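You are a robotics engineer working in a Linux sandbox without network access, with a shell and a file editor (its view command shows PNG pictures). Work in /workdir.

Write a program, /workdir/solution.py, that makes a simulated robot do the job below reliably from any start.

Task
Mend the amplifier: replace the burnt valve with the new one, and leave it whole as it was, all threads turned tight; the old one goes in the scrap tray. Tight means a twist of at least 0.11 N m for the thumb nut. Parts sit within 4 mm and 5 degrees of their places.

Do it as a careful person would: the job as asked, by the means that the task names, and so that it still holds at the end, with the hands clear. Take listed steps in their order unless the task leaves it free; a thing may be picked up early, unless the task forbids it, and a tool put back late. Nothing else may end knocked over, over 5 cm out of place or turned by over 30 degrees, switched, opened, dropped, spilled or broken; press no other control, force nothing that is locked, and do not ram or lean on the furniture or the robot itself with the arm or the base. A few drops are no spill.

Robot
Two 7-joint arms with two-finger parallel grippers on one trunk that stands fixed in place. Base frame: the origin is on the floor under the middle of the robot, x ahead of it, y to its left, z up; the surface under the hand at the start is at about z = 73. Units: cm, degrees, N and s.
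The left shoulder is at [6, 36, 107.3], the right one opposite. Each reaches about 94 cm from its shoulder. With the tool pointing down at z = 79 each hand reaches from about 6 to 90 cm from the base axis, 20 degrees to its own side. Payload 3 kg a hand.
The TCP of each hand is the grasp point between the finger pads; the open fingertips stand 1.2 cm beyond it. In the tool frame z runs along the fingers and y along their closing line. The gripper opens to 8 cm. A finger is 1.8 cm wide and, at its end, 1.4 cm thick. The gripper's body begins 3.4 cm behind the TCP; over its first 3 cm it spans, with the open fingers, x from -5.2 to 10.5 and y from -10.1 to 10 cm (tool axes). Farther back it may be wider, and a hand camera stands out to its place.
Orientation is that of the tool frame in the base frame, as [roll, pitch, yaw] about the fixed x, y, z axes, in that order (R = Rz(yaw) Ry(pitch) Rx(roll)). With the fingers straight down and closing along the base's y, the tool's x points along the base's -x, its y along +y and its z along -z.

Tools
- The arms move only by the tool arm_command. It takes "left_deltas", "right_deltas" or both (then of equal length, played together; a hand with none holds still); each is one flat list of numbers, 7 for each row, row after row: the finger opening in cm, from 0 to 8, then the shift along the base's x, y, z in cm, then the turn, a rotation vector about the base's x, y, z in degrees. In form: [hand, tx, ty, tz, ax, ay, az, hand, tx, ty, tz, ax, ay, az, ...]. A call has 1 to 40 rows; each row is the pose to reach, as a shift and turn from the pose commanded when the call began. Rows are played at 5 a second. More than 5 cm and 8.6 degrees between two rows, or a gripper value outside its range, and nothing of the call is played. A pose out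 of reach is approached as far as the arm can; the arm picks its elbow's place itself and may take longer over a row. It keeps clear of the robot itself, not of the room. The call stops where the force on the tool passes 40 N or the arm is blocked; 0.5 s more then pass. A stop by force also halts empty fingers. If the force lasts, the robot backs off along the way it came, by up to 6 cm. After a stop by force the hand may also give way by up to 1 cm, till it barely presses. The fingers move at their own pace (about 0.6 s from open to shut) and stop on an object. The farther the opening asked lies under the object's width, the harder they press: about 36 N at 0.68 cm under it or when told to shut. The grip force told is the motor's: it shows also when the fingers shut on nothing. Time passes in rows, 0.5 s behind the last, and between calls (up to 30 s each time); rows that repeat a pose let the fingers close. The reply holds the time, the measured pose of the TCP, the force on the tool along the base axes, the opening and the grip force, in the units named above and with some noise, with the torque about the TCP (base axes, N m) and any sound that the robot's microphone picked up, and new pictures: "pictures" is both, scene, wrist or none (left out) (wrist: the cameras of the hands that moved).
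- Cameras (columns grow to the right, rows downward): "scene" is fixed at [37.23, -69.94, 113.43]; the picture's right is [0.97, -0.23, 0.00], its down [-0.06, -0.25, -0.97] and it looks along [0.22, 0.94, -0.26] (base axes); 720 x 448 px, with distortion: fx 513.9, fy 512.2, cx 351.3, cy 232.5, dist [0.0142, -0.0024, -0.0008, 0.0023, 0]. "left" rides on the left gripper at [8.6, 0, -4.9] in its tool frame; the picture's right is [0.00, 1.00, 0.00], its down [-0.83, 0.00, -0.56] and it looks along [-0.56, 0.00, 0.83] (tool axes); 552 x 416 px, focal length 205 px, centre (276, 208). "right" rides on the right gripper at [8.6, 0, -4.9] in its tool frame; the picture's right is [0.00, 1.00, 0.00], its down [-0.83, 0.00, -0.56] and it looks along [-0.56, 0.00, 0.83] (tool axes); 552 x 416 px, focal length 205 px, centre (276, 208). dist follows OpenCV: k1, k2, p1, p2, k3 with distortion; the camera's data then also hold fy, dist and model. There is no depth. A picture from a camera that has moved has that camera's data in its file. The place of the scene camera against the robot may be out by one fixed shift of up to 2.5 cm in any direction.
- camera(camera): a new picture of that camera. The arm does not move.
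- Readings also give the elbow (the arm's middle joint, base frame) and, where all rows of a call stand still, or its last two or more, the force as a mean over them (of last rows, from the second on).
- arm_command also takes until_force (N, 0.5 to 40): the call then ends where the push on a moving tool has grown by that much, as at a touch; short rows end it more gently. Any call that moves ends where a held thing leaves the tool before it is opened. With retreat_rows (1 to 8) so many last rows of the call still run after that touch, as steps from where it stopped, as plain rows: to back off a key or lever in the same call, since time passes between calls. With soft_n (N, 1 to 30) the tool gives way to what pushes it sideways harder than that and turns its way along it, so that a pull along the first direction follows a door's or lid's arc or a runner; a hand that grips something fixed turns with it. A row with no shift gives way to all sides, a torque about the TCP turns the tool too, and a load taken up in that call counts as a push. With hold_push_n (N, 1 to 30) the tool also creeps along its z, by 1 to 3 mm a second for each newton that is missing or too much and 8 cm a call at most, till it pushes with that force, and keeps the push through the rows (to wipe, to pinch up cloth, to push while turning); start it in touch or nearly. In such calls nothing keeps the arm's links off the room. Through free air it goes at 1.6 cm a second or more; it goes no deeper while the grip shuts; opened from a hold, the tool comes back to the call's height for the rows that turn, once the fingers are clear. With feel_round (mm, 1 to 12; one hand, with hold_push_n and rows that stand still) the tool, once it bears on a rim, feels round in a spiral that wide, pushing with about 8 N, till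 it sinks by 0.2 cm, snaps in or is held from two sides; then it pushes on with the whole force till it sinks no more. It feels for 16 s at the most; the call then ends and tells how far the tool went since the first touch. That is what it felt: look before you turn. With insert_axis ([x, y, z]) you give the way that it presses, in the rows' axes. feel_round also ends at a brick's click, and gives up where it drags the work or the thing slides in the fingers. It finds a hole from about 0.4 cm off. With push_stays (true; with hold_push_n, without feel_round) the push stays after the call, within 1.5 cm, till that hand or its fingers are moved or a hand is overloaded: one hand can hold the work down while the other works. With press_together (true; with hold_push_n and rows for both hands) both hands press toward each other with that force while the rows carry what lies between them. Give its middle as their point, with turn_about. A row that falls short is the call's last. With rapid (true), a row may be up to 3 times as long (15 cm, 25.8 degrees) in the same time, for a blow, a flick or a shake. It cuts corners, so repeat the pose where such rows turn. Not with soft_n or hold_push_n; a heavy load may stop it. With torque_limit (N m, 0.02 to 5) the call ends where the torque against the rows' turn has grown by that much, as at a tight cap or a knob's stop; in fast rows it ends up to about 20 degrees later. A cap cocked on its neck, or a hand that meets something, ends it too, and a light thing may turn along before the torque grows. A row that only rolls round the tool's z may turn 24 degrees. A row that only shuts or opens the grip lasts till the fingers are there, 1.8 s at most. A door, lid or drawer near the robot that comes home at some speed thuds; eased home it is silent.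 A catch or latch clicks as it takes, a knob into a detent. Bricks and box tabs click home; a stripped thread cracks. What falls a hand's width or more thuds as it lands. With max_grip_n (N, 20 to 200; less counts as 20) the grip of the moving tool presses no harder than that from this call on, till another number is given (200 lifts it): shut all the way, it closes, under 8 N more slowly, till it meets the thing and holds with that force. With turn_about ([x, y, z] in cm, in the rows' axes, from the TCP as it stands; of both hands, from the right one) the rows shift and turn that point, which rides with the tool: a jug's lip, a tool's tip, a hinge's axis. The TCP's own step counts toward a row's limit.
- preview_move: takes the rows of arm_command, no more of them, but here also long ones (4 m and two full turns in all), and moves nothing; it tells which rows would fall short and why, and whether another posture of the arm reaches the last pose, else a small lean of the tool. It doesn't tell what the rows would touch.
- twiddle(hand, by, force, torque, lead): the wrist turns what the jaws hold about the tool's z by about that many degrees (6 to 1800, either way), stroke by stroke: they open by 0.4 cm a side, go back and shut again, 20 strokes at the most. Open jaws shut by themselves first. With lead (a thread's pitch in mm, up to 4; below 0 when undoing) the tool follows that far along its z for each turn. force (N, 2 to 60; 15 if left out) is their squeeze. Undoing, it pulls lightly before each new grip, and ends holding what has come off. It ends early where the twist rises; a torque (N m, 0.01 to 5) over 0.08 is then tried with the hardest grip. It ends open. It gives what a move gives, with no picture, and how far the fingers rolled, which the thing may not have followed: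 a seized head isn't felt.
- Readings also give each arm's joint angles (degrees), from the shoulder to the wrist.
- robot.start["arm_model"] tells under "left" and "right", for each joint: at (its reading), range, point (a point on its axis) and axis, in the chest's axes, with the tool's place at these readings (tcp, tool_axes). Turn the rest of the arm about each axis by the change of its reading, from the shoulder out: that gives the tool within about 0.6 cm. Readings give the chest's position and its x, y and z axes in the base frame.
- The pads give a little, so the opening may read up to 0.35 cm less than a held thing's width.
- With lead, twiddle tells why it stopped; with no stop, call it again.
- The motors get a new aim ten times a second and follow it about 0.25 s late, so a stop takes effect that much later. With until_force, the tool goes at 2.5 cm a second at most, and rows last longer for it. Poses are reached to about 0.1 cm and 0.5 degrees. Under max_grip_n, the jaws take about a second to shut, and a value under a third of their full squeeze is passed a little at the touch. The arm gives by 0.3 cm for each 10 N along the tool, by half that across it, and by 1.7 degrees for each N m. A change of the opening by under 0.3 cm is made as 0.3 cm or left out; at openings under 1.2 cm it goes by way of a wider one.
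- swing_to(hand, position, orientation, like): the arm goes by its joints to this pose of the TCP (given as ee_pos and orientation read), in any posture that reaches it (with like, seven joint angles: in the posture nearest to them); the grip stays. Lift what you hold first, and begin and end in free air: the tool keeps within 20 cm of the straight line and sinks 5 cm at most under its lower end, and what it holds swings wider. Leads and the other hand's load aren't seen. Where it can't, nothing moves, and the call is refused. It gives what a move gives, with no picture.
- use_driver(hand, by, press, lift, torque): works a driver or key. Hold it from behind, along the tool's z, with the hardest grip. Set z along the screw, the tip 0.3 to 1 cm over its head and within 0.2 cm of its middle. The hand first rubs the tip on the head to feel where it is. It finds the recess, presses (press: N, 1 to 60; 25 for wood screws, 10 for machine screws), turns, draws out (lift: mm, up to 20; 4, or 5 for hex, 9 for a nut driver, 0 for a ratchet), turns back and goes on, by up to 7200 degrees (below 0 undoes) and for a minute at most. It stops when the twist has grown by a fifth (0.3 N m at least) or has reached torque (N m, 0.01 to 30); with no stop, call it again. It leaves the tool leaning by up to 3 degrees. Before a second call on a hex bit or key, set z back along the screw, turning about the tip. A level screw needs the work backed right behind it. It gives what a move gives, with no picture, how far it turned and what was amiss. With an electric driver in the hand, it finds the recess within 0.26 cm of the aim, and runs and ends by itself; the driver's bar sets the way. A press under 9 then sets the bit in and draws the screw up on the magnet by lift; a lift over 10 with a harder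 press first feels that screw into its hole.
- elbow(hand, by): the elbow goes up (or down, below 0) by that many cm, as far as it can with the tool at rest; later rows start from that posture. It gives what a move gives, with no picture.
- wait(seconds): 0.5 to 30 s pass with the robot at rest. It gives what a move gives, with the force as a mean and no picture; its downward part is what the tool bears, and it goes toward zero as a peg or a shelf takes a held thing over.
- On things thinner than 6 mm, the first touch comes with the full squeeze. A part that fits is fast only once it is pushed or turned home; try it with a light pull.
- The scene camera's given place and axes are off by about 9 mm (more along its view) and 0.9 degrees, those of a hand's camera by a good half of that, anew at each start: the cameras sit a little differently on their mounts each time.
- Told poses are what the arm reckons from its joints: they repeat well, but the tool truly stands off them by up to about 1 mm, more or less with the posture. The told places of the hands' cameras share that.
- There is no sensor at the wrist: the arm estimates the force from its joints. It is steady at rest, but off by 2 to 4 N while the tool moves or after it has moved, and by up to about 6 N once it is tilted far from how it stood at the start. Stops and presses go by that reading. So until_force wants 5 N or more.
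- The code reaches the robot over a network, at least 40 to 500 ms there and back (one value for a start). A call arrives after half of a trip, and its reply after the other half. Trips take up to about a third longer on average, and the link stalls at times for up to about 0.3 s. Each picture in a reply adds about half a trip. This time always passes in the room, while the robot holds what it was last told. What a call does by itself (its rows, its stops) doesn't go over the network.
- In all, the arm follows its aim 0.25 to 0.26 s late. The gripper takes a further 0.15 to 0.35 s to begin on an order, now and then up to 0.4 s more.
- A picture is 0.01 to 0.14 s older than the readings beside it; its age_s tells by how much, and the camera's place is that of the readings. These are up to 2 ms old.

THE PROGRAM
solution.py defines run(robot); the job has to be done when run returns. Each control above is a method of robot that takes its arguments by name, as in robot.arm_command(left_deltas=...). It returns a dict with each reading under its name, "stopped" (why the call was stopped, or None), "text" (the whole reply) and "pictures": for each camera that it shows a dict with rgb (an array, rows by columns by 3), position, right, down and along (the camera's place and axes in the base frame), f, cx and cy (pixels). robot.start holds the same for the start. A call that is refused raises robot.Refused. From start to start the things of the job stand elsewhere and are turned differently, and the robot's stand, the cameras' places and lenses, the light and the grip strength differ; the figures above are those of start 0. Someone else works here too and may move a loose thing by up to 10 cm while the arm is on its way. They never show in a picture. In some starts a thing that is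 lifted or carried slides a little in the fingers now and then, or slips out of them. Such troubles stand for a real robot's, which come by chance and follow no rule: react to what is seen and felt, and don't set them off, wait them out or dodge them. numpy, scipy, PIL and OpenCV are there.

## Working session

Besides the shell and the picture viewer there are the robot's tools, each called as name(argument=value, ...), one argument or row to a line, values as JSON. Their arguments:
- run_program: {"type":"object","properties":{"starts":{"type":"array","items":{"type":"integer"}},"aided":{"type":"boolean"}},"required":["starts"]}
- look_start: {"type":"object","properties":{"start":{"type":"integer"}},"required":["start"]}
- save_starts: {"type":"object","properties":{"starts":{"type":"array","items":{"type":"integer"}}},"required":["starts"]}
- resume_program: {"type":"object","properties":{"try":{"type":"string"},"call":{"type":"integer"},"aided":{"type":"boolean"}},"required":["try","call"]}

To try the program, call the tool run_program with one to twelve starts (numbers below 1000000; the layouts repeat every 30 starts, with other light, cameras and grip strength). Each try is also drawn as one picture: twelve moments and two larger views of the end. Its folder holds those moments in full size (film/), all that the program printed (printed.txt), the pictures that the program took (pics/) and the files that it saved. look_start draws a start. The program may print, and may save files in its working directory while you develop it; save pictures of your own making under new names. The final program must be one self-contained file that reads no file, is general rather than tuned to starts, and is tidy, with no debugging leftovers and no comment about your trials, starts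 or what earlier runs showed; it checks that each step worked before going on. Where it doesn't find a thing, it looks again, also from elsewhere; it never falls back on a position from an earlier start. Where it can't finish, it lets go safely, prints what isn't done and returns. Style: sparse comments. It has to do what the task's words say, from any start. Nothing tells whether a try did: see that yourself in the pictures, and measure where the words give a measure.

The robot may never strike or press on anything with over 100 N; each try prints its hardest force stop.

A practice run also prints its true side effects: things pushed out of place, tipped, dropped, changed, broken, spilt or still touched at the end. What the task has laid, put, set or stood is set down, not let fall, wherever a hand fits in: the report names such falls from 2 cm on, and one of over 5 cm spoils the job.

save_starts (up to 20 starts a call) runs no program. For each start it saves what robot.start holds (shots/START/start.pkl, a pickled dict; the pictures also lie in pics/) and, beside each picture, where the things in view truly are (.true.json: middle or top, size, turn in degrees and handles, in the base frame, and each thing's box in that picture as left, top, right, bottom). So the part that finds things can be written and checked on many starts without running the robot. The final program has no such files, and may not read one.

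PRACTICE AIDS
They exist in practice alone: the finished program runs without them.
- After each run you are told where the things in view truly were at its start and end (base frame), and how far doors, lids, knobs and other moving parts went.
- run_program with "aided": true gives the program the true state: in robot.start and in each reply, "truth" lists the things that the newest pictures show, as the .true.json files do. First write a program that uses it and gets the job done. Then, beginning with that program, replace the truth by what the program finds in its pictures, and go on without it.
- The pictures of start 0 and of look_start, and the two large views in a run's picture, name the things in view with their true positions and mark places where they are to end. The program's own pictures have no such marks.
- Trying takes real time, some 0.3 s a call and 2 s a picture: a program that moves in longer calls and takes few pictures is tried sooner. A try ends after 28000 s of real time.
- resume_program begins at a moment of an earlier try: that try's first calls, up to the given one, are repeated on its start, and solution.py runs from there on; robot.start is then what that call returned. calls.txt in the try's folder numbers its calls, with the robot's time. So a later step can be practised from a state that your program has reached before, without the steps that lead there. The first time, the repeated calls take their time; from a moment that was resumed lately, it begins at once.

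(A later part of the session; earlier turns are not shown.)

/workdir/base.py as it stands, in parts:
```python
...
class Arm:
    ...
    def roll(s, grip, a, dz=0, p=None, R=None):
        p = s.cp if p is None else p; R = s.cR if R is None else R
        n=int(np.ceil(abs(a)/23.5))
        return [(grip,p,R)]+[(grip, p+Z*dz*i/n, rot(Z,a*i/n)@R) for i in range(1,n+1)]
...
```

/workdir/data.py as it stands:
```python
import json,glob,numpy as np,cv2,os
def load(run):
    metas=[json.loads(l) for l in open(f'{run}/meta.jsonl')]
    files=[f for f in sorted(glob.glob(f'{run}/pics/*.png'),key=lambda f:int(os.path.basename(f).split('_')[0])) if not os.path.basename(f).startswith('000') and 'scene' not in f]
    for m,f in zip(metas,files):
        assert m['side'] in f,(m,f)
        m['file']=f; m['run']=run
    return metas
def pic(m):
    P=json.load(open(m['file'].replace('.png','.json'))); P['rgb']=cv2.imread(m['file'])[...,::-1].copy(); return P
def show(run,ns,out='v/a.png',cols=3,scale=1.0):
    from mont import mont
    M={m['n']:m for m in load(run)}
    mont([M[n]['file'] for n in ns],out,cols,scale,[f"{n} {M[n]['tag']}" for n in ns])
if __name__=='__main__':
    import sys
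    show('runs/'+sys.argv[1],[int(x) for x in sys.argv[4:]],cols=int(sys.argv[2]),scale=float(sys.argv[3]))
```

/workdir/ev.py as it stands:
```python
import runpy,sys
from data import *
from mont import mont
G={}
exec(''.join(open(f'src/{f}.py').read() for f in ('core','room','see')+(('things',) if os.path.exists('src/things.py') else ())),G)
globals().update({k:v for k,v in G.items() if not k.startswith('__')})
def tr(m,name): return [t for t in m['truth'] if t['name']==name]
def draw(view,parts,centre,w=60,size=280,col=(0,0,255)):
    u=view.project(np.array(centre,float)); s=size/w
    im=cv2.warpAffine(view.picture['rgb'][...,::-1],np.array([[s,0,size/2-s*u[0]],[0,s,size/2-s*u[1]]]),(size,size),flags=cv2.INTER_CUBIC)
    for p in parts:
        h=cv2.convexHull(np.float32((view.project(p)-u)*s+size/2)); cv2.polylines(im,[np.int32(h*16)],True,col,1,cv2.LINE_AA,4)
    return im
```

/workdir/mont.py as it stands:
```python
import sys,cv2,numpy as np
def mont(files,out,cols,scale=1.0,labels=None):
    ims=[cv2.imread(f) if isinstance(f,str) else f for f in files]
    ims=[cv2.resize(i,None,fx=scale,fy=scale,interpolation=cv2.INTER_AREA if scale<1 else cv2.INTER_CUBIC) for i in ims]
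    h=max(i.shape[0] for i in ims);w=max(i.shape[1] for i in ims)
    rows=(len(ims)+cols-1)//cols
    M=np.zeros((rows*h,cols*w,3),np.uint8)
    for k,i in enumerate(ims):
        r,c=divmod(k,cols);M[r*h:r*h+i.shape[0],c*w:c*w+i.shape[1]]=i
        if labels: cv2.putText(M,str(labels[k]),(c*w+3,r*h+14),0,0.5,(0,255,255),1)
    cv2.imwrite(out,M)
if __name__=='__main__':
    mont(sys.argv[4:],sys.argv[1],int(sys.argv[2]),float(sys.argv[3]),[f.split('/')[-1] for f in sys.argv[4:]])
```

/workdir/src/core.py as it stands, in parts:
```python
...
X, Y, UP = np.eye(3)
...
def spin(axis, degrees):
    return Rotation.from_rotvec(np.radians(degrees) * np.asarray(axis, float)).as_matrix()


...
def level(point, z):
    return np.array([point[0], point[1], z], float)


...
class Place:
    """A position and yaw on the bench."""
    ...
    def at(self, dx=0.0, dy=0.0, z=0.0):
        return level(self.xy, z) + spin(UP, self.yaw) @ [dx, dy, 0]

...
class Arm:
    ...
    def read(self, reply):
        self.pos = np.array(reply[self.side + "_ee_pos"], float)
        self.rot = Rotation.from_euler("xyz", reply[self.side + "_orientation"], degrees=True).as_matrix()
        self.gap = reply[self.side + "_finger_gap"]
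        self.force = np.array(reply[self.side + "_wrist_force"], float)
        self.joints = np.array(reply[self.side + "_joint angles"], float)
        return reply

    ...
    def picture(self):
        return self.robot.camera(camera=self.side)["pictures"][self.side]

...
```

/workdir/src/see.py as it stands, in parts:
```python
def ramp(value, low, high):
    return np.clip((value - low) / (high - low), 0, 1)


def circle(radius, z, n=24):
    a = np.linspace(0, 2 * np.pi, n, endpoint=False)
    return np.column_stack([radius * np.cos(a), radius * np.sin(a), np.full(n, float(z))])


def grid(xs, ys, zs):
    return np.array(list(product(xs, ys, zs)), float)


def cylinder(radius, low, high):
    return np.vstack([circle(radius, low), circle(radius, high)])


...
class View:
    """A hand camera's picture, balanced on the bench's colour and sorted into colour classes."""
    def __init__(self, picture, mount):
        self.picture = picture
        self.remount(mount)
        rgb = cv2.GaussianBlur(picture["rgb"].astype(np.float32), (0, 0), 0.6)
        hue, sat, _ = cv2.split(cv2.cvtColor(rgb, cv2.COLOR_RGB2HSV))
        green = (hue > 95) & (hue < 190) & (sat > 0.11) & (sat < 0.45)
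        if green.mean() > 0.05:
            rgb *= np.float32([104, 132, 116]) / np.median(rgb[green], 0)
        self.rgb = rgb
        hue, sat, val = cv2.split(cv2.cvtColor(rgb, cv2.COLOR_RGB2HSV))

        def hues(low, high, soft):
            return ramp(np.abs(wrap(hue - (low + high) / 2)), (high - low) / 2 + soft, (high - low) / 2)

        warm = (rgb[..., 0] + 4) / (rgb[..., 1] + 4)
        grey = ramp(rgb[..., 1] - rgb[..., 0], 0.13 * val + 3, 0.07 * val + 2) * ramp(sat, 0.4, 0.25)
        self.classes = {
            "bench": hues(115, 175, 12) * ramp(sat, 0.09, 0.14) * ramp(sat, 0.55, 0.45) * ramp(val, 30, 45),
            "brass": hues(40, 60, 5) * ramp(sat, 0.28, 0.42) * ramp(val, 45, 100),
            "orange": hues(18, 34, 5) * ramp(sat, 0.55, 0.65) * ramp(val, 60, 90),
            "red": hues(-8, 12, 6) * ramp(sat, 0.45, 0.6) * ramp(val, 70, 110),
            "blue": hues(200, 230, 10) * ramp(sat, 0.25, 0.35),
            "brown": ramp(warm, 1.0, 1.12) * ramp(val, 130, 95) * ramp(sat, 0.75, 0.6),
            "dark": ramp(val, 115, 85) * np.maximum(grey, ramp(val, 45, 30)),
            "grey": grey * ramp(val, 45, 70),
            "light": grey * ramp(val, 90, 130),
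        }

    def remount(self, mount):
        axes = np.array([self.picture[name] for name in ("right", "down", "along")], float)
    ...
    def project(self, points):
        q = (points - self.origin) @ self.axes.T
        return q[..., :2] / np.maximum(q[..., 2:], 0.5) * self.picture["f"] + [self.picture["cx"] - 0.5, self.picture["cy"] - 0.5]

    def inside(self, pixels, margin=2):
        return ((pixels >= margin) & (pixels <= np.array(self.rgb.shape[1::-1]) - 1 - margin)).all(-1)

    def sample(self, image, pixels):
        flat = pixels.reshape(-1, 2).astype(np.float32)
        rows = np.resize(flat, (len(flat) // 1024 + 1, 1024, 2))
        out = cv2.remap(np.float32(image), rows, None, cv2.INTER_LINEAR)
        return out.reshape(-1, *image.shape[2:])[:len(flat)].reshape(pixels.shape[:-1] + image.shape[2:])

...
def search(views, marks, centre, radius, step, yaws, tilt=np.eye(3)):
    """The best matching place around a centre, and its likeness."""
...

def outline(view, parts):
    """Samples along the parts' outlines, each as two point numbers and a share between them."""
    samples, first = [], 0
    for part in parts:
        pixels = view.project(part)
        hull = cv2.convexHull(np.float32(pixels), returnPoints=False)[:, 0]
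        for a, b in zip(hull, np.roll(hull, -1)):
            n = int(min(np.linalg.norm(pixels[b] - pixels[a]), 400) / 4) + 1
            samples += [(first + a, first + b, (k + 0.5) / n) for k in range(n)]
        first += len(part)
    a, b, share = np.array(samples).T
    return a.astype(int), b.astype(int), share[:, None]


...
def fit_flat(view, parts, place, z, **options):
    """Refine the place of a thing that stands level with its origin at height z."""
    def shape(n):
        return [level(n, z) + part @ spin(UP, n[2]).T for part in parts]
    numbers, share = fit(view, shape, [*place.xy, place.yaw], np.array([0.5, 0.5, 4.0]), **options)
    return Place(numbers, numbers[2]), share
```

```bash
cd /workdir; python3 - <<'E'
s=open('src/see.py').read()
s=s.replace('''            "orange":''','''            "olive": hues(40, 68, 8) * ramp(sat, 0.2, 0.6) * ramp(val, 20, 50),
            "orange":''')
open('src/see.py','w').write(s)
E
cat > t5.py <<'E'
from ev import *
import time
STUDS=grid((-2.8,2.8),(-8.8,8.8),[0])
def around(points,centres): return (centres[:,None]+points).reshape(-1,3)
def rod(r,zs): return np.vstack([circle(r,z,8) for z in zs])
ims=[]
for r in ('015_start0','015_start10','015_start25'):
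  M=load('runs/'+r); C=np.array(tr(M[0],'valve cage')[0]['centre'])
  for m in M:
    if m['tag'] in ('damper_on','valves','damper_done','cage_on','cage_done','stud','socket','damper_over','burnt','new_done') and m['n']!=34:
        v=View(pic(m),np.load(f"runs/{r}/mount_{m['side']}.npy"))
        out=[]
        caged=m['tag'] in ('cage_on','cage_done','stud')
        inner=[rod(.18,(88.9,89.35,89.8))]; outer=[rod(.42,(88.9,89.4,89.9)),rod(.15,(90.15,))]
        if not caged: inner+=[rod(.3,(83,85,87,88.4))]; outer=[rod(.42,(89.4,89.9)),rod(.15,(90.15,)),rod(.65,(83,85,87,88.4))]
        for w in (0.5,1.0):
          marks=[('olive',1,around(np.vstack(inner),STUDS)),('olive',-w,around(np.vstack(outer),STUDS))]
          for e in (.55,-.35):
              t0=time.time(); p,sh=search([v],marks,[C[0]+e,C[1]-e,0],1.0,0.15,np.arange(-3,3.1,1.0)+e)
              out.append('%5.2f %5.2f %4.1f (%.2f)'%(*(p.xy-C[:2]),p.yaw,sh))
        print(r[9:],m['n'],m['tag'].ljust(11),'|'.join(out),round(time.time()-t0,2))
E
python3 t5.py
```

```text
0 29 cage_on      0.12 -0.08 -0.1 (0.66)| 0.12 -0.08 -0.2 (0.66)| 0.16 -0.10 -0.2 (0.46)| 0.16 -0.10 -0.1 (0.46) 0.02
0 35 damper_on   -0.01 -0.08 -0.3 (0.55)|-0.01 -0.08 -0.3 (0.55)| 0.01 -0.08 -0.4 (0.45)| 0.01 -0.08 -0.3 (0.45) 0.04
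0 39 valves      -0.05 -0.08 -0.4 (0.74)|-0.05 -0.08 -0.3 (0.74)|-0.03 -0.10 -0.2 (0.59)|-0.03 -0.10 -0.2 (0.59) 0.04
0 40 burnt        0.21 -0.04 -1.3 (0.32)| 0.35 -0.05 -2.2 (0.32)| 0.20 -0.05 -1.3 (0.25)| 0.35 -0.08 -2.2 (0.25) 0.04
0 66 socket       0.00 -0.19 -0.6 (0.28)| 0.06 -0.19 -0.8 (0.28)| 0.08 -0.21 -1.1 (0.21)|-0.04 -0.20 -0.3 (0.21) 0.05
0 68 new_done     0.12 -0.03 -0.8 (0.33)| 0.17 -0.05 -1.2 (0.33)| 0.20 -0.05 -1.3 (0.26)| 0.17 -0.06 -1.2 (0.26) 0.05
0 71 damper_over  0.31 -0.10  1.1 (0.26)| 0.31 -0.10  1.1 (0.26)| 0.29 -0.10  1.0 (0.21)| 0.31 -0.10  1.1 (0.21) 0.04
0 72 damper_done  0.01 -0.10 -0.4 (0.54)|-0.01 -0.10 -0.3 (0.54)| 0.01 -0.10 -0.4 (0.44)| 0.01 -0.10 -0.5 (0.44) 0.04
0 77 cage_done    0.10  0.01 -0.4 (0.68)| 0.12  0.01 -0.3 (0.68)| 0.14  0.01 -0.2 (0.48)| 0.14 -0.01 -0.2 (0.48) 0.02
0 80 stud        -0.00 -0.12 -0.6 (0.36)|-0.13 -0.08 -1.5 (0.36)| 0.03 -0.06 -0.9 (0.24)|-0.01 -0.08 -1.1 (0.24) 0.02
0 85 stud        -0.28 -0.05 -0.8 (0.31)|-0.10  0.03 -1.1 (0.31)| 0.04  0.05 -0.3 (0.14)|-0.02 -0.03  0.7 (0.14) 0.02
0 90 stud        -0.14 -0.01  0.6 (0.59)|-0.14 -0.01  0.5 (0.59)|-0.48  0.05  2.0 (0.37)|-0.48  0.05  1.9 (0.37) 0.02
0 95 stud        -0.33 -0.12  1.4 (0.56)|-0.33 -0.12  1.5 (0.56)|-0.47 -0.22  2.2 (0.23)|-1.04  0.80  1.1 (0.25) 0.02
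10 29 cage_on      0.23 -0.06 -0.4 (0.69)| 0.23 -0.06 -0.3 (0.69)| 0.27 -0.06 -0.6 (0.52)| 0.27 -0.06 -0.5 (0.52) 0.02
10 35 damper_on    0.10 -0.09 -0.6 (0.52)| 0.10 -0.08 -0.6 (0.52)| 0.10 -0.09 -0.6 (0.41)| 0.10 -0.08 -0.6 (0.41) 0.04
10 39 valves       0.04 -0.03 -0.7 (0.71)| 0.04 -0.04 -0.8 (0.71)| 0.04 -0.04 -0.6 (0.56)| 0.04 -0.06 -0.4 (0.56) 0.04
10 40 burnt        0.20 -0.03 -1.3 (0.32)| 0.12 -0.01 -0.7 (0.32)| 0.18 -0.06 -1.1 (0.24)| 0.29 -0.09 -1.8 (0.24) 0.04
10 66 socket       0.21 -0.04 -1.3 (0.29)| 0.22 -0.04 -1.4 (0.29)| 0.27 -0.12 -1.7 (0.21)| 0.24 -0.10 -1.6 (0.21) 0.04
10 68 new_done     0.25 -0.06 -1.4 (0.32)| 0.32 -0.06 -1.8 (0.32)| 0.20 -0.10 -1.1 (0.25)| 0.20 -0.12 -1.2 (0.25) 0.04
25 29 cage_on      0.18 -0.01 -0.3 (0.69)| 0.20 -0.01 -0.2 (0.69)| 0.21 -0.01 -0.3 (0.50)| 0.23 -0.01 -0.3 (0.50) 0.02
25 35 damper_on    0.08 -0.08 -0.3 (0.44)| 0.08 -0.08 -0.3 (0.44)| 0.08 -0.08 -0.3 (0.36)| 0.10 -0.08 -0.3 (0.36) 0.05
25 39 valves       0.01 -0.06  0.1 (0.74)| 0.01 -0.06  0.1 (0.74)| 0.02 -0.06  0.1 (0.58)| 0.01 -0.05  0.1 (0.58) 0.04
25 40 burnt        0.04 -0.01 -0.0 (0.32)| 0.25 -0.01 -1.4 (0.32)| 0.17 -0.04 -0.8 (0.24)| 0.14 -0.04 -0.6 (0.24) 0.04
25 82 socket      -0.01 -0.04  0.4 (0.28)|-0.06 -0.04  0.7 (0.28)|-0.15 -0.12  1.4 (0.20)|-0.09 -0.10  0.9 (0.20) 0.04
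25 84 new_done     0.23  0.01 -1.1 (0.33)| 0.17 -0.01 -0.7 (0.33)| 0.11 -0.01 -0.4 (0.25)| 0.17 -0.01 -0.7 (0.25) 0.04
25 87 damper_over -0.07 -0.25 -0.4 (0.13)|-0.07 -0.25 -0.5 (0.13)|-0.10 -0.25 -0.6 (0.11)|-0.07 -0.25 -0.5 (0.11) 0.05
25 88 damper_done  0.08 -0.04 -0.3 (0.46)| 0.08 -0.06 -0.2 (0.46)| 0.08 -0.06 -0.1 (0.36)| 0.08 -0.06 -0.2 (0.36) 0.04
25 93 cage_done    0.08  0.07 -0.4 (0.69)| 0.08  0.07 -0.3 (0.69)| 0.10  0.03 -0.4 (0.51)| 0.10  0.01 -0.3 (0.51) 0.02
25 96 stud         0.10  0.16 -0.6 (0.36)| 0.09  0.15 -0.6 (0.36)| 0.09  0.18 -0.7 (0.30)| 0.07  0.18 -0.8 (0.30) 0.02
25 101 stud         0.00 -0.05 -0.3 (0.32)|-0.47  0.20 -4.3 (0.32)| 0.00 -0.05 -0.3 (0.19)| 0.03 -0.05 -0.2 (0.19) 0.02
25 106 stud        -0.03  0.07 -0.0 (0.65)|-0.04  0.07 -0.2 (0.65)|-0.03  0.09 -0.2 (0.40)|-0.04  0.07 -0.2 (0.40) 0.02
```

```bash
cd /workdir; cat > t6.py <<'E'
from ev import *
ims=[]
for r,tags in (('015_start0',(1,51,53,58)),('015_start10',(2,51,53)),('015_start19',(2,)),('015_start25',(2,51,53))):
  M={m['n']:m for m in load('runs/'+r)}
  for n in tags:
    m=M[n]; v=View(pic(m),np.load(f"runs/{r}/mount_{m['side']}.npy"))
    t=[t for t in tr(m,'valve') if t['tilt']>10][0]; c=np.array(t['centre']); w=205*14/np.linalg.norm(c-v.origin)
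    ims.append(draw(v,[],c,w,270))
    keep=v.picture['rgb']; v.picture['rgb']=np.uint8(255*np.dstack([v.classes['brown'],v.classes['bench'],v.classes['grey']])); ims.append(draw(v,[],c,w,270))
mont(ims,'v/a.png',6)
E
python3 t6.py
```

```text
(no output)
```

View /workdir/v/a.png

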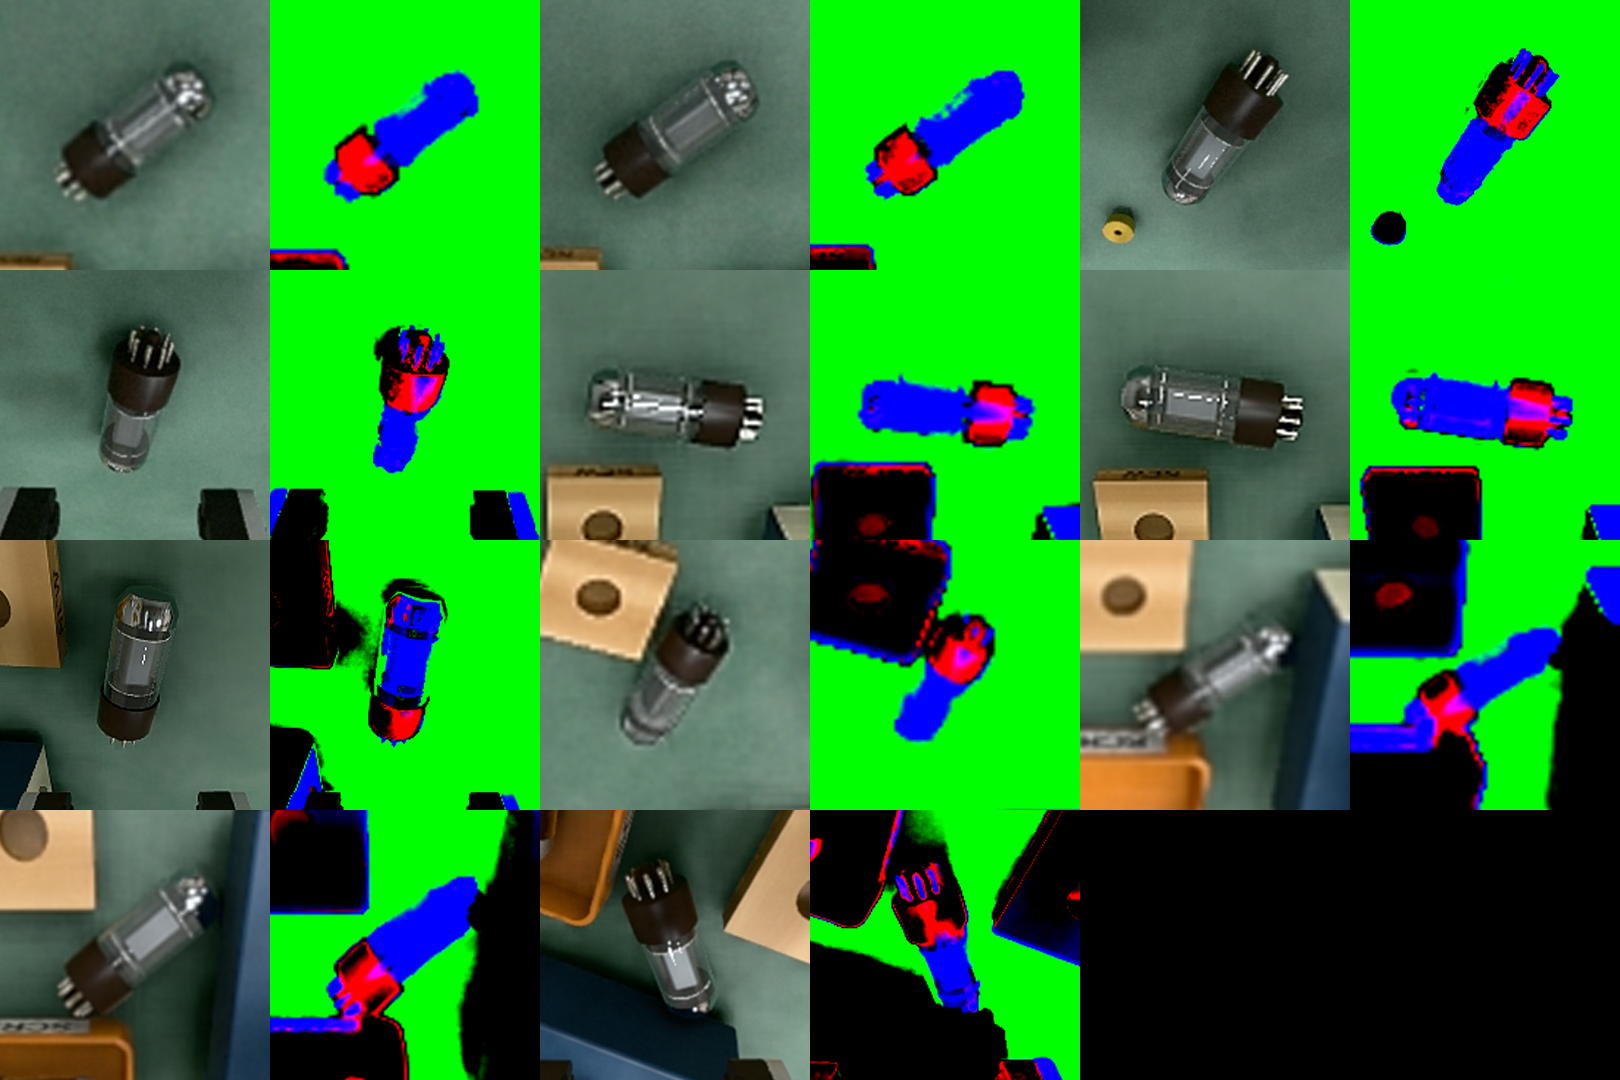

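```bash
cd /workdir; cat > t7.py <<'E'
from ev import *
for r,n,pts in (('015_start25',53,[(130,20),(200,160),(60,110),(100,150),(110,100),(140,110),(100,200),(230,230)]),('015_start10',53,[(85,90),(75,80),(130,180),(135,40),(115,165)]),('015_start0',58,[(130,60),(125,100),(110,70),(160,100)])):
    m={m['n']:m for m in load('runs/'+r)}[n]; v=View(pic(m),np.load(f"runs/{r}/mount_{m['side']}.npy"))
    t=[t for t in tr(m,'valve') if t['tilt']>10][0]; c=np.array(t['centre']); w=205*14/np.linalg.norm(c-v.origin); u=v.project(c)
    for p in pts:
        q=(u+(np.array(p)-135)*w/270).astype(int); px=v.rgb[q[1]-1:q[1]+2,q[0]-1:q[0]+2].mean((0,1)); print(r,p,px.round(),cv2.cvtColor(px[None,None],cv2.COLOR_RGB2HSV)[0,0].round(2))
m={m['n']:m for m in load('runs/015_start0')}[16]; v=View(pic(m),np.zeros(6))
for q in ((412,165),(405,178),(418,172)): px=v.rgb[q[1],q[0]]; print(px.round(),cv2.cvtColor(px[None,None],cv2.COLOR_RGB2HSV)[0,0].round(2))
E
python3 t7.py
```

```text
015_start25 (130, 20) [25. 42. 29.] [131.64   0.4   42.37]
015_start25 (200, 160) [108. 129. 119.] [150.4    0.17 129.05]
015_start25 (60, 110) [49. 73. 59.] [145.75   0.33  73.25]
015_start25 (100, 150) [34. 57. 44.] [146.12   0.4   56.74]
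015_start25 (110, 100) [35. 27. 20.] [25.78  0.44 35.42]
015_start25 (140, 110) [34. 22. 11.] [30.31  0.68 33.6 ]
015_start25 (100, 200) [ 2. 16. 23.] [200.63   0.9   23.41]
015_start25 (230, 230) [122. 148. 134.] [147.73   0.18 148.08]
015_start10 (85, 90) [17. 44. 26.] [139.99   0.61  43.84]
015_start10 (75, 80) [13. 37. 20.] [138.28   0.65  37.27]
015_start10 (130, 180) [43. 36. 28.] [32.31  0.35 43.41]
015_start10 (135, 40) [24. 51. 32.] [138.     0.53  50.73]
015_start10 (115, 165) [23. 20. 14.] [41.13  0.37 22.63]
015_start0 (130, 60) [23. 47. 31.] [139.65   0.52  47.31]
015_start0 (125, 100) [31. 22.  9.] [35.06  0.71 31.38]
015_start0 (110, 70) [24. 50. 31.] [136.47   0.53  49.99]
015_start0 (160, 100) [34. 30. 23.] [40.5   0.33 33.86]
[ 67. 129.  87.] [139.15   0.48 129.42]
[141. 175. 144.] [125.59   0.19 175.2 ]
[ 89. 154. 106.] [135.52   0.42 153.57]
```

```bash
cd /workdir; python3 - <<'E'
s=open('src/see.py').read()
s=s.replace('''        warm = (rgb[..., 0] + 4) / (rgb[..., 1] + 4)
''','''        warm, chroma = (rgb[..., 0] + 4) / (rgb[..., 1] + 4), sat * val
''')
s=s.replace('''hues(115, 175, 12) * ramp(sat, 0.09, 0.14) * ramp(sat, 0.55, 0.45) * ramp(val, 30, 45)''','''hues(115, 170, 12) * ramp(sat, 0.09, 0.14) * ramp(chroma, 8, 14) * ramp(chroma, 56, 46)''')
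s=s.replace('''ramp(warm, 1.0, 1.12) * ramp(val, 130, 95) * ramp(sat, 0.75, 0.6)''','''ramp(warm, 0.95, 1.08) * ramp(val, 130, 95) * ramp(chroma, 55, 40)''')
open('src/see.py','w').write(s)
E
python3 t6.py
```

```text
(no output)
```

View /workdir/v/a.png

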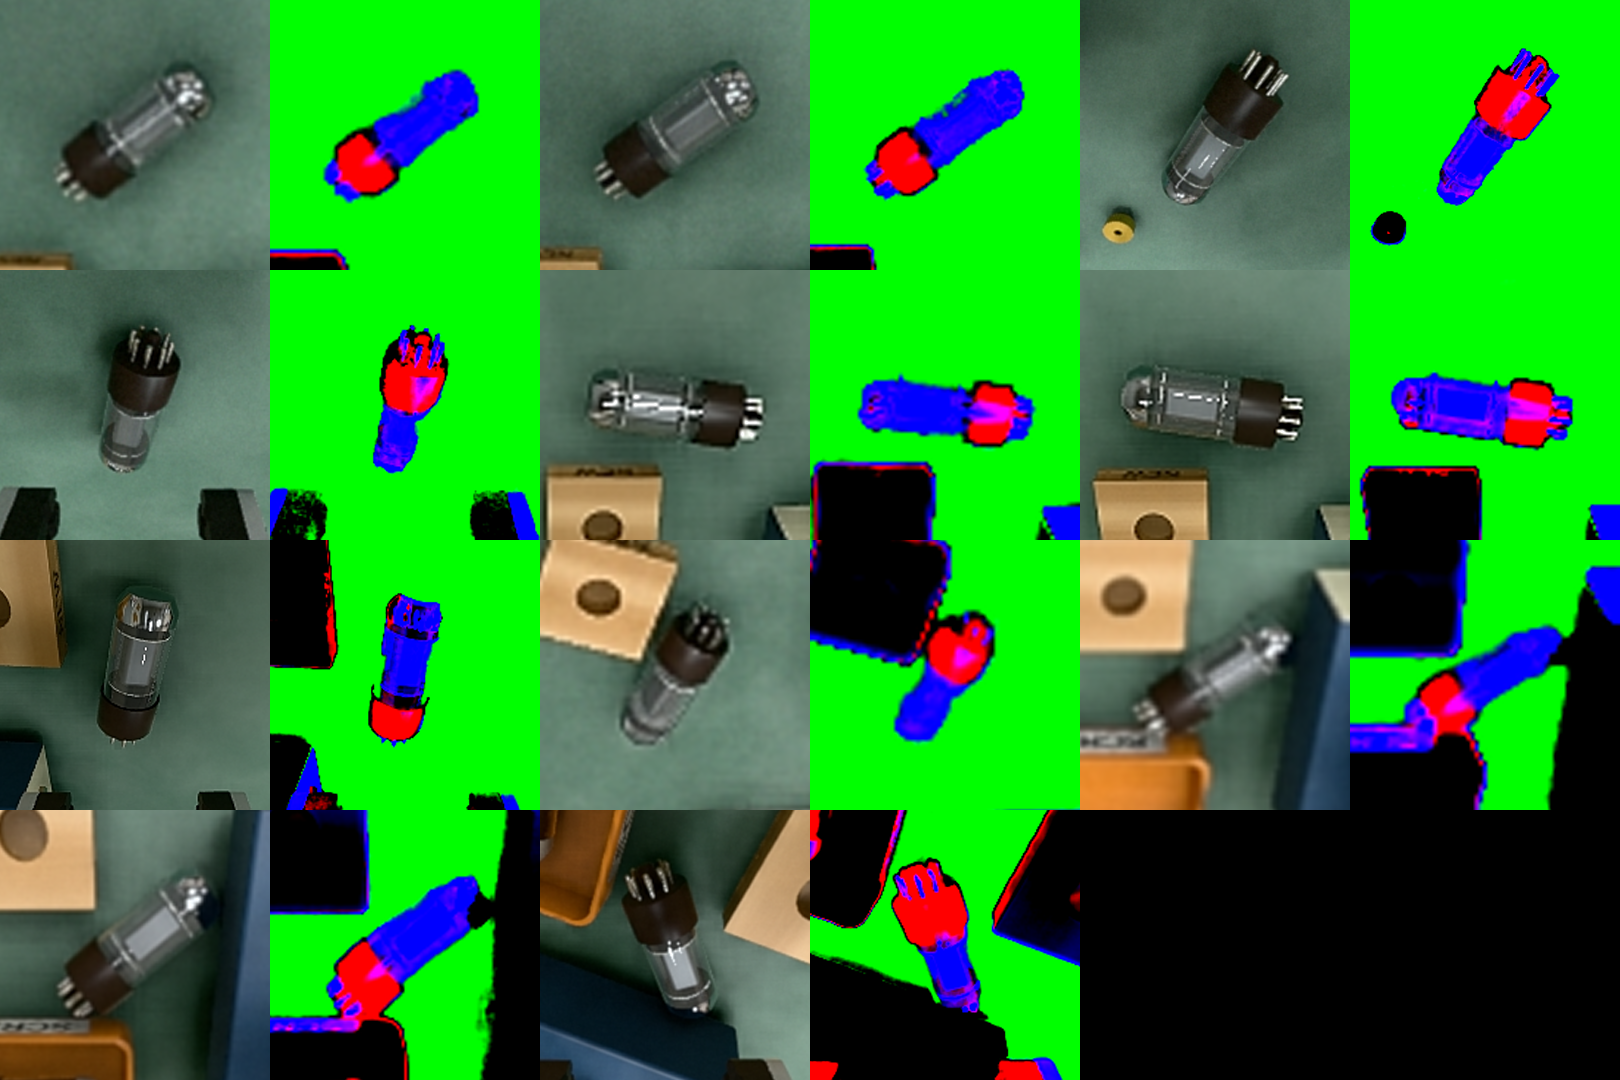

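```bash
cd /workdir; cat > t8.py <<'E'
from ev import *
import time,pickle
LYING=spin(Y,90)
def valve(rb=1.57,b0=-3.1,b1=-0.9,rg=1.45,g1=3.3): return [cylinder(rb,b0,b1)@LYING.T,np.vstack([cylinder(rg,b1,g1),circle(1.05,4.05),circle(0.4,4.4)])@LYING.T]
MARKS=[("brown",1,grid((-2.7,-2.0,-1.3),(-1,0,1),[0])),("grey",1,grid((0.3,1.2,2.1,3),(-0.7,0,0.7),[0])),
       ("bench",0.7,np.vstack([grid((-2.5,-1,0.5,2,3.5),(-2.3,2.3),[0]),grid((-5.6,5.6),(-1,0,1),[0])]))]
ims=[]
for r in ('015_start0','015_start10','015_start19','015_start25'):
  for m in load('runs/'+r):
    if m['tag'] in ('survey','find','hover','relaid') and (m['side']=='right'):
        T=[t for t in tr(m,'valve') if t['tilt']>10]
        if not T: continue
        c=np.array(T[0]['centre']); v=View(pic(m),np.load(f"runs/{r}/mount_{m['side']}.npy")); t0=time.time()
        p,s=search([v],MARKS,[55,-5,74.55],35,0.8,np.arange(0,360,12.0)); t1=time.time()-t0
        q,sh=fit_flat(v,valve(),p,74.55)
        print(r[9:],m['n'],m['tag'],'search',(p.xy-c[:2]).round(2),round(p.yaw,1),round(s,2),'fit',(q.xy-c[:2]).round(2),round(q.yaw,1),round(sh,2),'truth',T[0]['yaw'],round(t1,1))
        if m['tag'] in('hover','relaid') or m['n'] in (51,52): ims.append(draw(v,[q.at(z=74.55)+x@spin(UP,q.yaw).T for x in valve()],c,205*12/np.linalg.norm(c-v.origin),330))
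mont(ims[:15],'v/a.png',5)
E
python3 t8.py
```

```text
0 1 survey search [ 0.41 -0.47] 122.9 0.99 fit [ 0.2  -0.24] 121.1 0.61 truth 46.0 0.5
0 2 survey search [ 0.25 -0.12] 121.0 0.96 fit [ 0.16 -0.27] 123.6 0.65 truth 46.0 0.4
0 51 find search [ 0.41 -0.41] 122.9 1.0 fit [ 0.35 -0.5 ] 122.3 0.43 truth 46.0 0.4
0 52 find search [-0.2  -0.12] 122.9 0.98 fit [-0.08 -0.05] 124.5 0.43 truth 46.0 0.5
0 53 hover search [-0.07 -0.12] 125.8 1.0 fit [-0.04 -0.14] 124.0 0.49 truth 46.0 0.4
0 55 relaid search [0.13 0.15] 49.9 1.0 fit [0.19 0.08] 48.2 0.51 truth -30.0 0.5
0 56 find search [ 0.13 -0.3 ] 50.9 0.99 fit [ 0.06 -0.04] 49.2 0.49 truth -30.0 0.4
0 57 find search [-0.13  0.02] 48.0 0.98 fit [0.07 0.02] 48.0 0.58 truth -30.0 0.4
0 58 hover search [0.45 0.44] 49.9 1.0 fit [0.12 0.07] 48.0 0.55 truth -30.0 0.4
10 1 survey search [0.21 0.15] 270.7 0.97 fit [0.13 0.08] 261.4 0.62 truth -177.0 0.4
10 2 survey search [0.53 0.37] 263.0 0.99 fit [0.12 0.2 ] 260.6 0.57 truth -177.0 0.4
10 51 find search [0.53 0.18] 262.6 1.0 fit [0.64 0.16] 263.6 0.42 truth -177.0 0.4
10 52 find search [-0.05  0.63] 259.2 0.99 fit [0.11 0.34] 262.1 0.55 truth -177.0 0.4
10 53 hover search [0.08 1.17] 261.1 0.98 fit [0.27 1.25] 262.1 0.38 truth -177.0 0.4
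10 55 relaid search [-0.58 -0.88] 55.7 0.99 fit [-0.77 -1.09] 53.7 0.44 truth -25.0 0.4
10 56 find search [ 0.09 -0.4 ] 55.2 1.0 fit [-0.06 -0.09] 55.8 0.51 truth -25.0 0.4
10 57 find search [-0.23 -0.08] 52.8 0.97 fit [-0.15 -0.2 ] 53.8 0.56 truth -25.0 0.5
10 58 hover search [0.35 0.53] 54.7 0.99 fit [0.08 0.07] 53.5 0.51 truth -25.0 0.5
19 1 survey search [ 0.35 -0.28] 334.1 0.97 fit [ 0.03 -0.08] 333.3 0.69 truth 61.0 0.4
19 2 survey search [ 0.48 -0.15] 336.0 0.96 fit [ 0.02 -0.16] 331.7 0.62 truth 61.0 0.4
25 1 survey search [ 1.08 -0.75] 134.9 0.92 fit [ 0.79 -0.72] 133.4 0.48 truth -153.0 0.4
25 2 survey search [ 0.5 -0.3] 124.3 0.91 fit [ 0.5 -0. ] 120.8 0.58 truth -153.0 0.4
25 51 find search [ 0.05 -0.43] 128.2 0.96 fit [ 0.18 -0.24] 130.9 0.42 truth -153.0 0.4
25 52 find search [0.21 0.02] 135.8 0.94 fit [ 0.11 -0.18] 130.9 0.46 truth -153.0 0.4
25 53 hover search [-0.3   0.37] 124.8 0.92 fit [-0.16  0.22] 124.9 0.23 truth -153.0 0.5
25 55 relaid search [-20.    25.51] 151.7 0.88 fit [-20.12  24.76] 135.1 0.17 truth -179.0 0.4
25 56 find search [ 0.32 -0.22] 96.0 0.95 fit [ 0.33 -0.11] 95.0 0.35 truth -179.0 0.5
25 57 find search [0.13 0.1 ] 108.0 0.95 fit [-0.02 -0.22] 106.5 0.38 truth -179.0 0.4
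25 58 hover search [0.13 0.58] 107.0 0.91 fit [0.05 0.26] 102.9 0.35 truth -179.0 0.4
25 60 relaid search [-19.68  25.54] 154.1 0.88 fit [-19.5   24.86] 146.7 0.22 truth -179.0 0.4
25 61 find search [ 0.32 -0.22] 96.0 0.95 fit [ 0.2  -0.25] 100.2 0.38 truth -179.0 0.5
25 62 find search [0.13 0.1 ] 106.1 0.95 fit [-0.22  0.27] 106.7 0.38 truth -179.0 0.4
25 63 hover search [0.13 0.58] 107.0 0.9 fit [0.06 0.28] 103.3 0.36 truth -179.0 0.4
25 65 relaid search [-19.87  26.02] 153.1 0.88 fit [-19.61  25.92] 156.5 0.13 truth -179.0 0.5
25 66 find search [ 0.26 -0.09] 98.9 0.91 fit [ 0.15 -0.29] 102.5 0.39 truth -179.0 0.5
25 67 find search [0.13 0.1 ] 108.0 0.9 fit [-0.06 -0.13] 108.1 0.35 truth -179.0 0.5
25 68 hover search [-8.8  17.44] 164.2 0.82 fit [-8.39 17.34] 163.1 0.17 truth -179.0 0.4
25 70 relaid search [-19.87  25.28] 153.1 0.89 fit [-19.6   24.68] 146.2 0.24 truth -179.0 0.5
25 71 find search [ 0.26 -0.09] 98.9 0.91 fit [ 0.12 -0.18] 103.3 0.36 truth -179.0 0.4
25 72 find search [0.13 0.1 ] 106.1 0.9 fit [-0.03 -0.11] 107.5 0.29 truth -179.0 0.5
25 73 hover search [-9.12 17.89] 166.1 0.82 fit [-8.82 17.53] 160.6 0.1 truth -179.0 0.4
25 75 relaid search [-19.68  25.54] 151.2 0.89 fit [-19.33  25.03] 148.9 0.16 truth -179.0 0.4
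```

View /workdir/v/a.png

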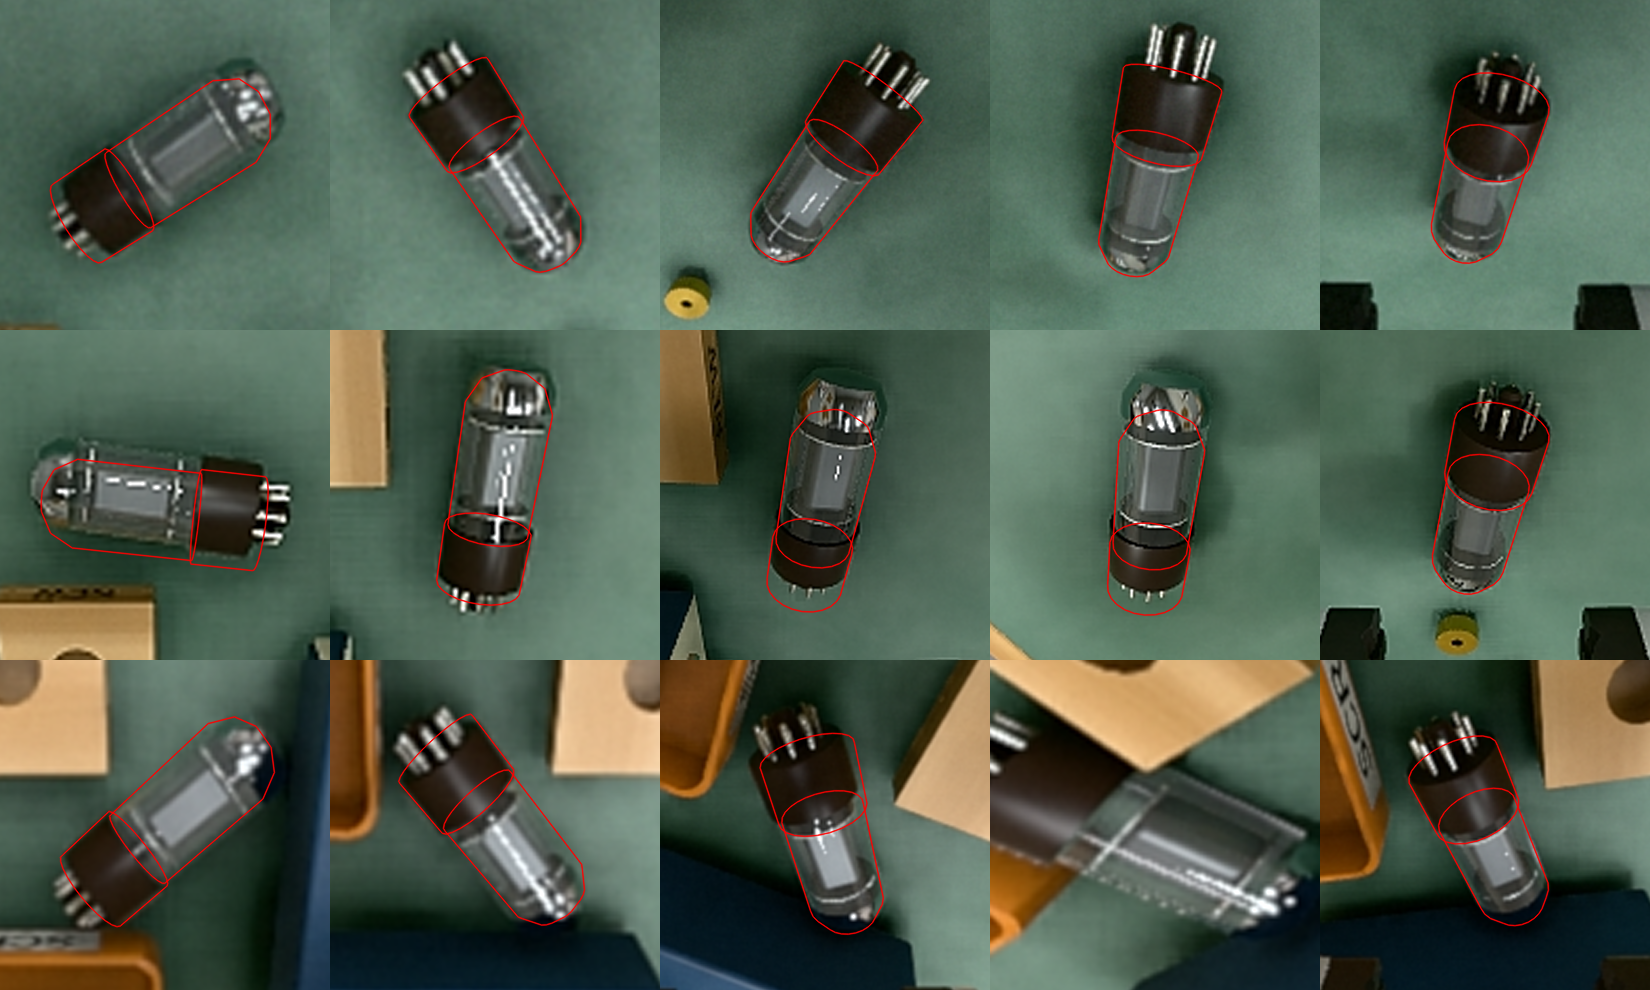

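```bash
cd /workdir; python3 - <<'E'
s=open('src/see.py').read()
i=s.index('def outline(')
s=s[:i]+'''def outline(view, pieces):
    """Samples along the pieces' outlines: the piece, two point numbers and a share between them."""
    samples, first = [], 0
    for k, piece in enumerate(pieces):
        pixels = view.project(piece)
        hull = cv2.convexHull(np.float32(pixels), returnPoints=False)[:, 0]
        for a, b in zip(hull, np.roll(hull, -1)):
            n = int(min(np.linalg.norm(pixels[b] - pixels[a]), 400) / 4) + 1
            samples += [(k, first + a, first + b, (j + 0.5) / n) for j in range(n)]
        first += len(piece)
    samples = np.array(samples)
    return (*samples[:, :3].astype(int).T, samples[:, 3:])


def colour_edges(view, pixels, colours):
    """Where along each row of pixels its colour class ends, and how clearly."""
    profile = np.zeros(pixels.shape[:2])
    for colour in set(colours):
        profile[colours == colour] = view.sample(view.classes[colour], pixels[colours == colour])
    inner = np.cumsum(profile - 0.5, 1)
    best = inner.argmax(1)
    peak = inner.max(1)
    return best, ramp(np.minimum(peak, peak - inner[:, -1]), 1, 5)


def sharp_edges(view, pixels):
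    """Where along each row of pixels the picture changes most, and how clearly."""
    profile = view.sample(view.rgb, pixels)
    change = np.linalg.norm(profile[:, :-12] - profile[:, 12:], axis=2)
    best = change.argmax(1)
    return best + 6, ramp(change.max(1), 6, 25) * (best > 0) * (best < change.shape[1] - 1)


def fit(view, shape, start, leeway, colours=(), reach=0.7):
    """Adjust the numbers of shape(numbers) till its outlines lie on edges; also gives the share that does."""
    numbers = start = np.array(start, float)
    scale = view.picture["f"] / np.linalg.norm(np.vstack(shape(start)).mean(0) - view.origin)
    stages = [(2 + reach * scale / k, True) for k in (1, 1.5, 3) if colours] + [(2.75, False), (2.25, False)]
    for reach, by_colour in stages:
        piece, a, b, share = outline(view, shape(numbers))
        pixels = view.project(np.vstack(shape(numbers)))
        side = pixels[b] - pixels[a]
        spots = pixels[a] + share * side
        normals = side[:, ::-1] * [1, -1] / (np.linalg.norm(side, axis=1, keepdims=True) + 1e-9)
        offsets = np.arange(-reach, reach + 0.01, 0.125)
        across = spots[:, None] + offsets[:, None] * normals[:, None]
        best, clear = colour_edges(view, across, np.array(colours)[piece]) if by_colour else sharp_edges(view, across)
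        seen = view.inside(spots, reach)
        edges, weight = spots + offsets[best, None] * normals, clear * seen

        def misses(trial):
            pixels = view.project(np.vstack(shape(trial)))
            off = ((pixels[a] + share * (pixels[b] - pixels[a]) - edges) * normals).sum(1)
            return np.concatenate([weight * off, 0.3 * (trial - start) / leeway])

        solved = least_squares(misses, numbers, loss="cauchy", f_scale=reach / 5, x_scale=leeway)
        numbers = solved.x
    return numbers, float((weight * (np.abs(solved.fun[:len(a)]) < 0.9)).sum() / max(seen.sum(), 8))


def fit_flat(view, pieces, place, z, colours=()):
    """Refine the place of a thing that stands level with its origin at height z."""
    def shape(n):
        return [level(n, z) + piece @ spin(UP, n[2]).T for piece in pieces]
    numbers, share = fit(view, shape, [*place.xy, place.yaw], np.array([0.5, 0.5, 4.0]), colours)
    return Place(numbers, numbers[2]), share
'''
s=s.replace('''            "light": grey * ramp(val, 90, 130),
        }
''','''            "light": grey * ramp(val, 90, 130),
        }
        self.classes["other"] = 1 - self.classes["bench"]
''')
open('src/see.py','w').write(s)
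s=open('t8.py').read()
s=s.replace("fit_flat(v,valve(),p,74.55)","fit_flat(v,valve(),p,74.55,('brown','other'))").replace("if not T: continue","if not T or r.endswith('25') and m['n']>58: continue")
open('t8.py','w').write(s)
E
python3 t8.py
```

```text
0 1 survey search [ 0.41 -0.47] 122.9 0.99 fit [ 0.25 -0.28] 121.6 0.49 truth 46.0 0.4
0 2 survey search [ 0.25 -0.12] 121.0 0.96 fit [ 0.14 -0.27] 124.1 0.68 truth 46.0 0.4
0 51 find search [ 0.41 -0.41] 122.9 1.0 fit [ 0.13 -0.22] 130.0 0.47 truth 46.0 0.4
0 52 find search [-0.2  -0.12] 122.9 0.98 fit [-0.05 -0.33] 127.7 0.44 truth 46.0 0.4
0 53 hover search [-0.07 -0.12] 125.8 1.0 fit [-0.12 -0.4 ] 128.0 0.41 truth 46.0 0.4
0 55 relaid search [0.13 0.15] 49.9 1.0 fit [0.05 0.3 ] 52.2 0.23 truth -30.0 0.4
0 56 find search [ 0.13 -0.3 ] 50.9 0.99 fit [ 0.4  -0.14] 42.2 0.38 truth -30.0 0.4
0 57 find search [-0.13  0.02] 48.0 0.98 fit [-0.08  0.03] 41.8 0.31 truth -30.0 0.4
0 58 hover search [0.45 0.44] 49.9 1.0 fit [-0.03 -0.08] 48.3 0.58 truth -30.0 0.4
10 1 survey search [0.21 0.15] 270.7 0.97 fit [ 0.11 -0.16] 261.2 0.6 truth -177.0 0.4
10 2 survey search [0.53 0.37] 263.0 0.99 fit [0.36 0.14] 266.0 0.6 truth -177.0 0.4
10 51 find search [0.53 0.18] 262.6 1.0 fit [ 0.07 -0.08] 261.8 0.58 truth -177.0 0.4
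10 52 find search [-0.05  0.63] 259.2 0.99 fit [0.09 0.32] 262.8 0.51 truth -177.0 0.4
10 53 hover search [0.08 1.17] 261.1 0.98 fit [-0.08  0.22] 266.2 0.29 truth -177.0 0.4
10 55 relaid search [-0.58 -0.88] 55.7 0.99 fit [-0.42 -0.43] 50.6 0.34 truth -25.0 0.4
10 56 find search [ 0.09 -0.4 ] 55.2 1.0 fit [ 0.   -0.32] 50.2 0.56 truth -25.0 0.4
10 57 find search [-0.23 -0.08] 52.8 0.97 fit [-0.29 -0.06] 53.7 0.33 truth -25.0 0.4
10 58 hover search [0.35 0.53] 54.7 0.99 fit [-0.15 -0.14] 55.1 0.55 truth -25.0 0.4
19 1 survey search [ 0.35 -0.28] 334.1 0.97 fit [ 0.07 -0.  ] 335.9 0.78 truth 61.0 0.4
19 2 survey search [ 0.48 -0.15] 336.0 0.96 fit [ 0.04 -0.05] 333.8 0.62 truth 61.0 0.4
25 1 survey search [ 1.08 -0.75] 134.9 0.92 fit [ 1.03 -1.07] 129.5 0.46 truth -153.0 0.4
25 2 survey search [ 0.5 -0.3] 124.3 0.91 fit [ 0.64 -0.4 ] 125.3 0.37 truth -153.0 0.4
25 51 find search [ 0.05 -0.43] 128.2 0.96 fit [ 0.18 -0.24] 130.7 0.41 truth -153.0 0.4
25 52 find search [0.21 0.02] 135.8 0.94 fit [0.01 0.38] 124.3 0.38 truth -153.0 0.4
25 53 hover search [-0.3   0.37] 124.8 0.92 fit [0.19 0.  ] 127.8 0.43 truth -153.0 0.4
25 55 relaid search [-20.    25.51] 151.7 0.88 fit [-19.63  25.32] 150.2 0.14 truth -179.0 0.4
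25 56 find search [ 0.32 -0.22] 96.0 0.95 fit [ 0.16 -0.39] 103.0 0.43 truth -179.0 0.4
25 57 find search [0.13 0.1 ] 108.0 0.95 fit [0.03 0.35] 101.7 0.36 truth -179.0 0.4
25 58 hover search [0.13 0.58] 107.0 0.91 fit [ 0.17 -0.11] 101.1 0.4 truth -179.0 0.4
```

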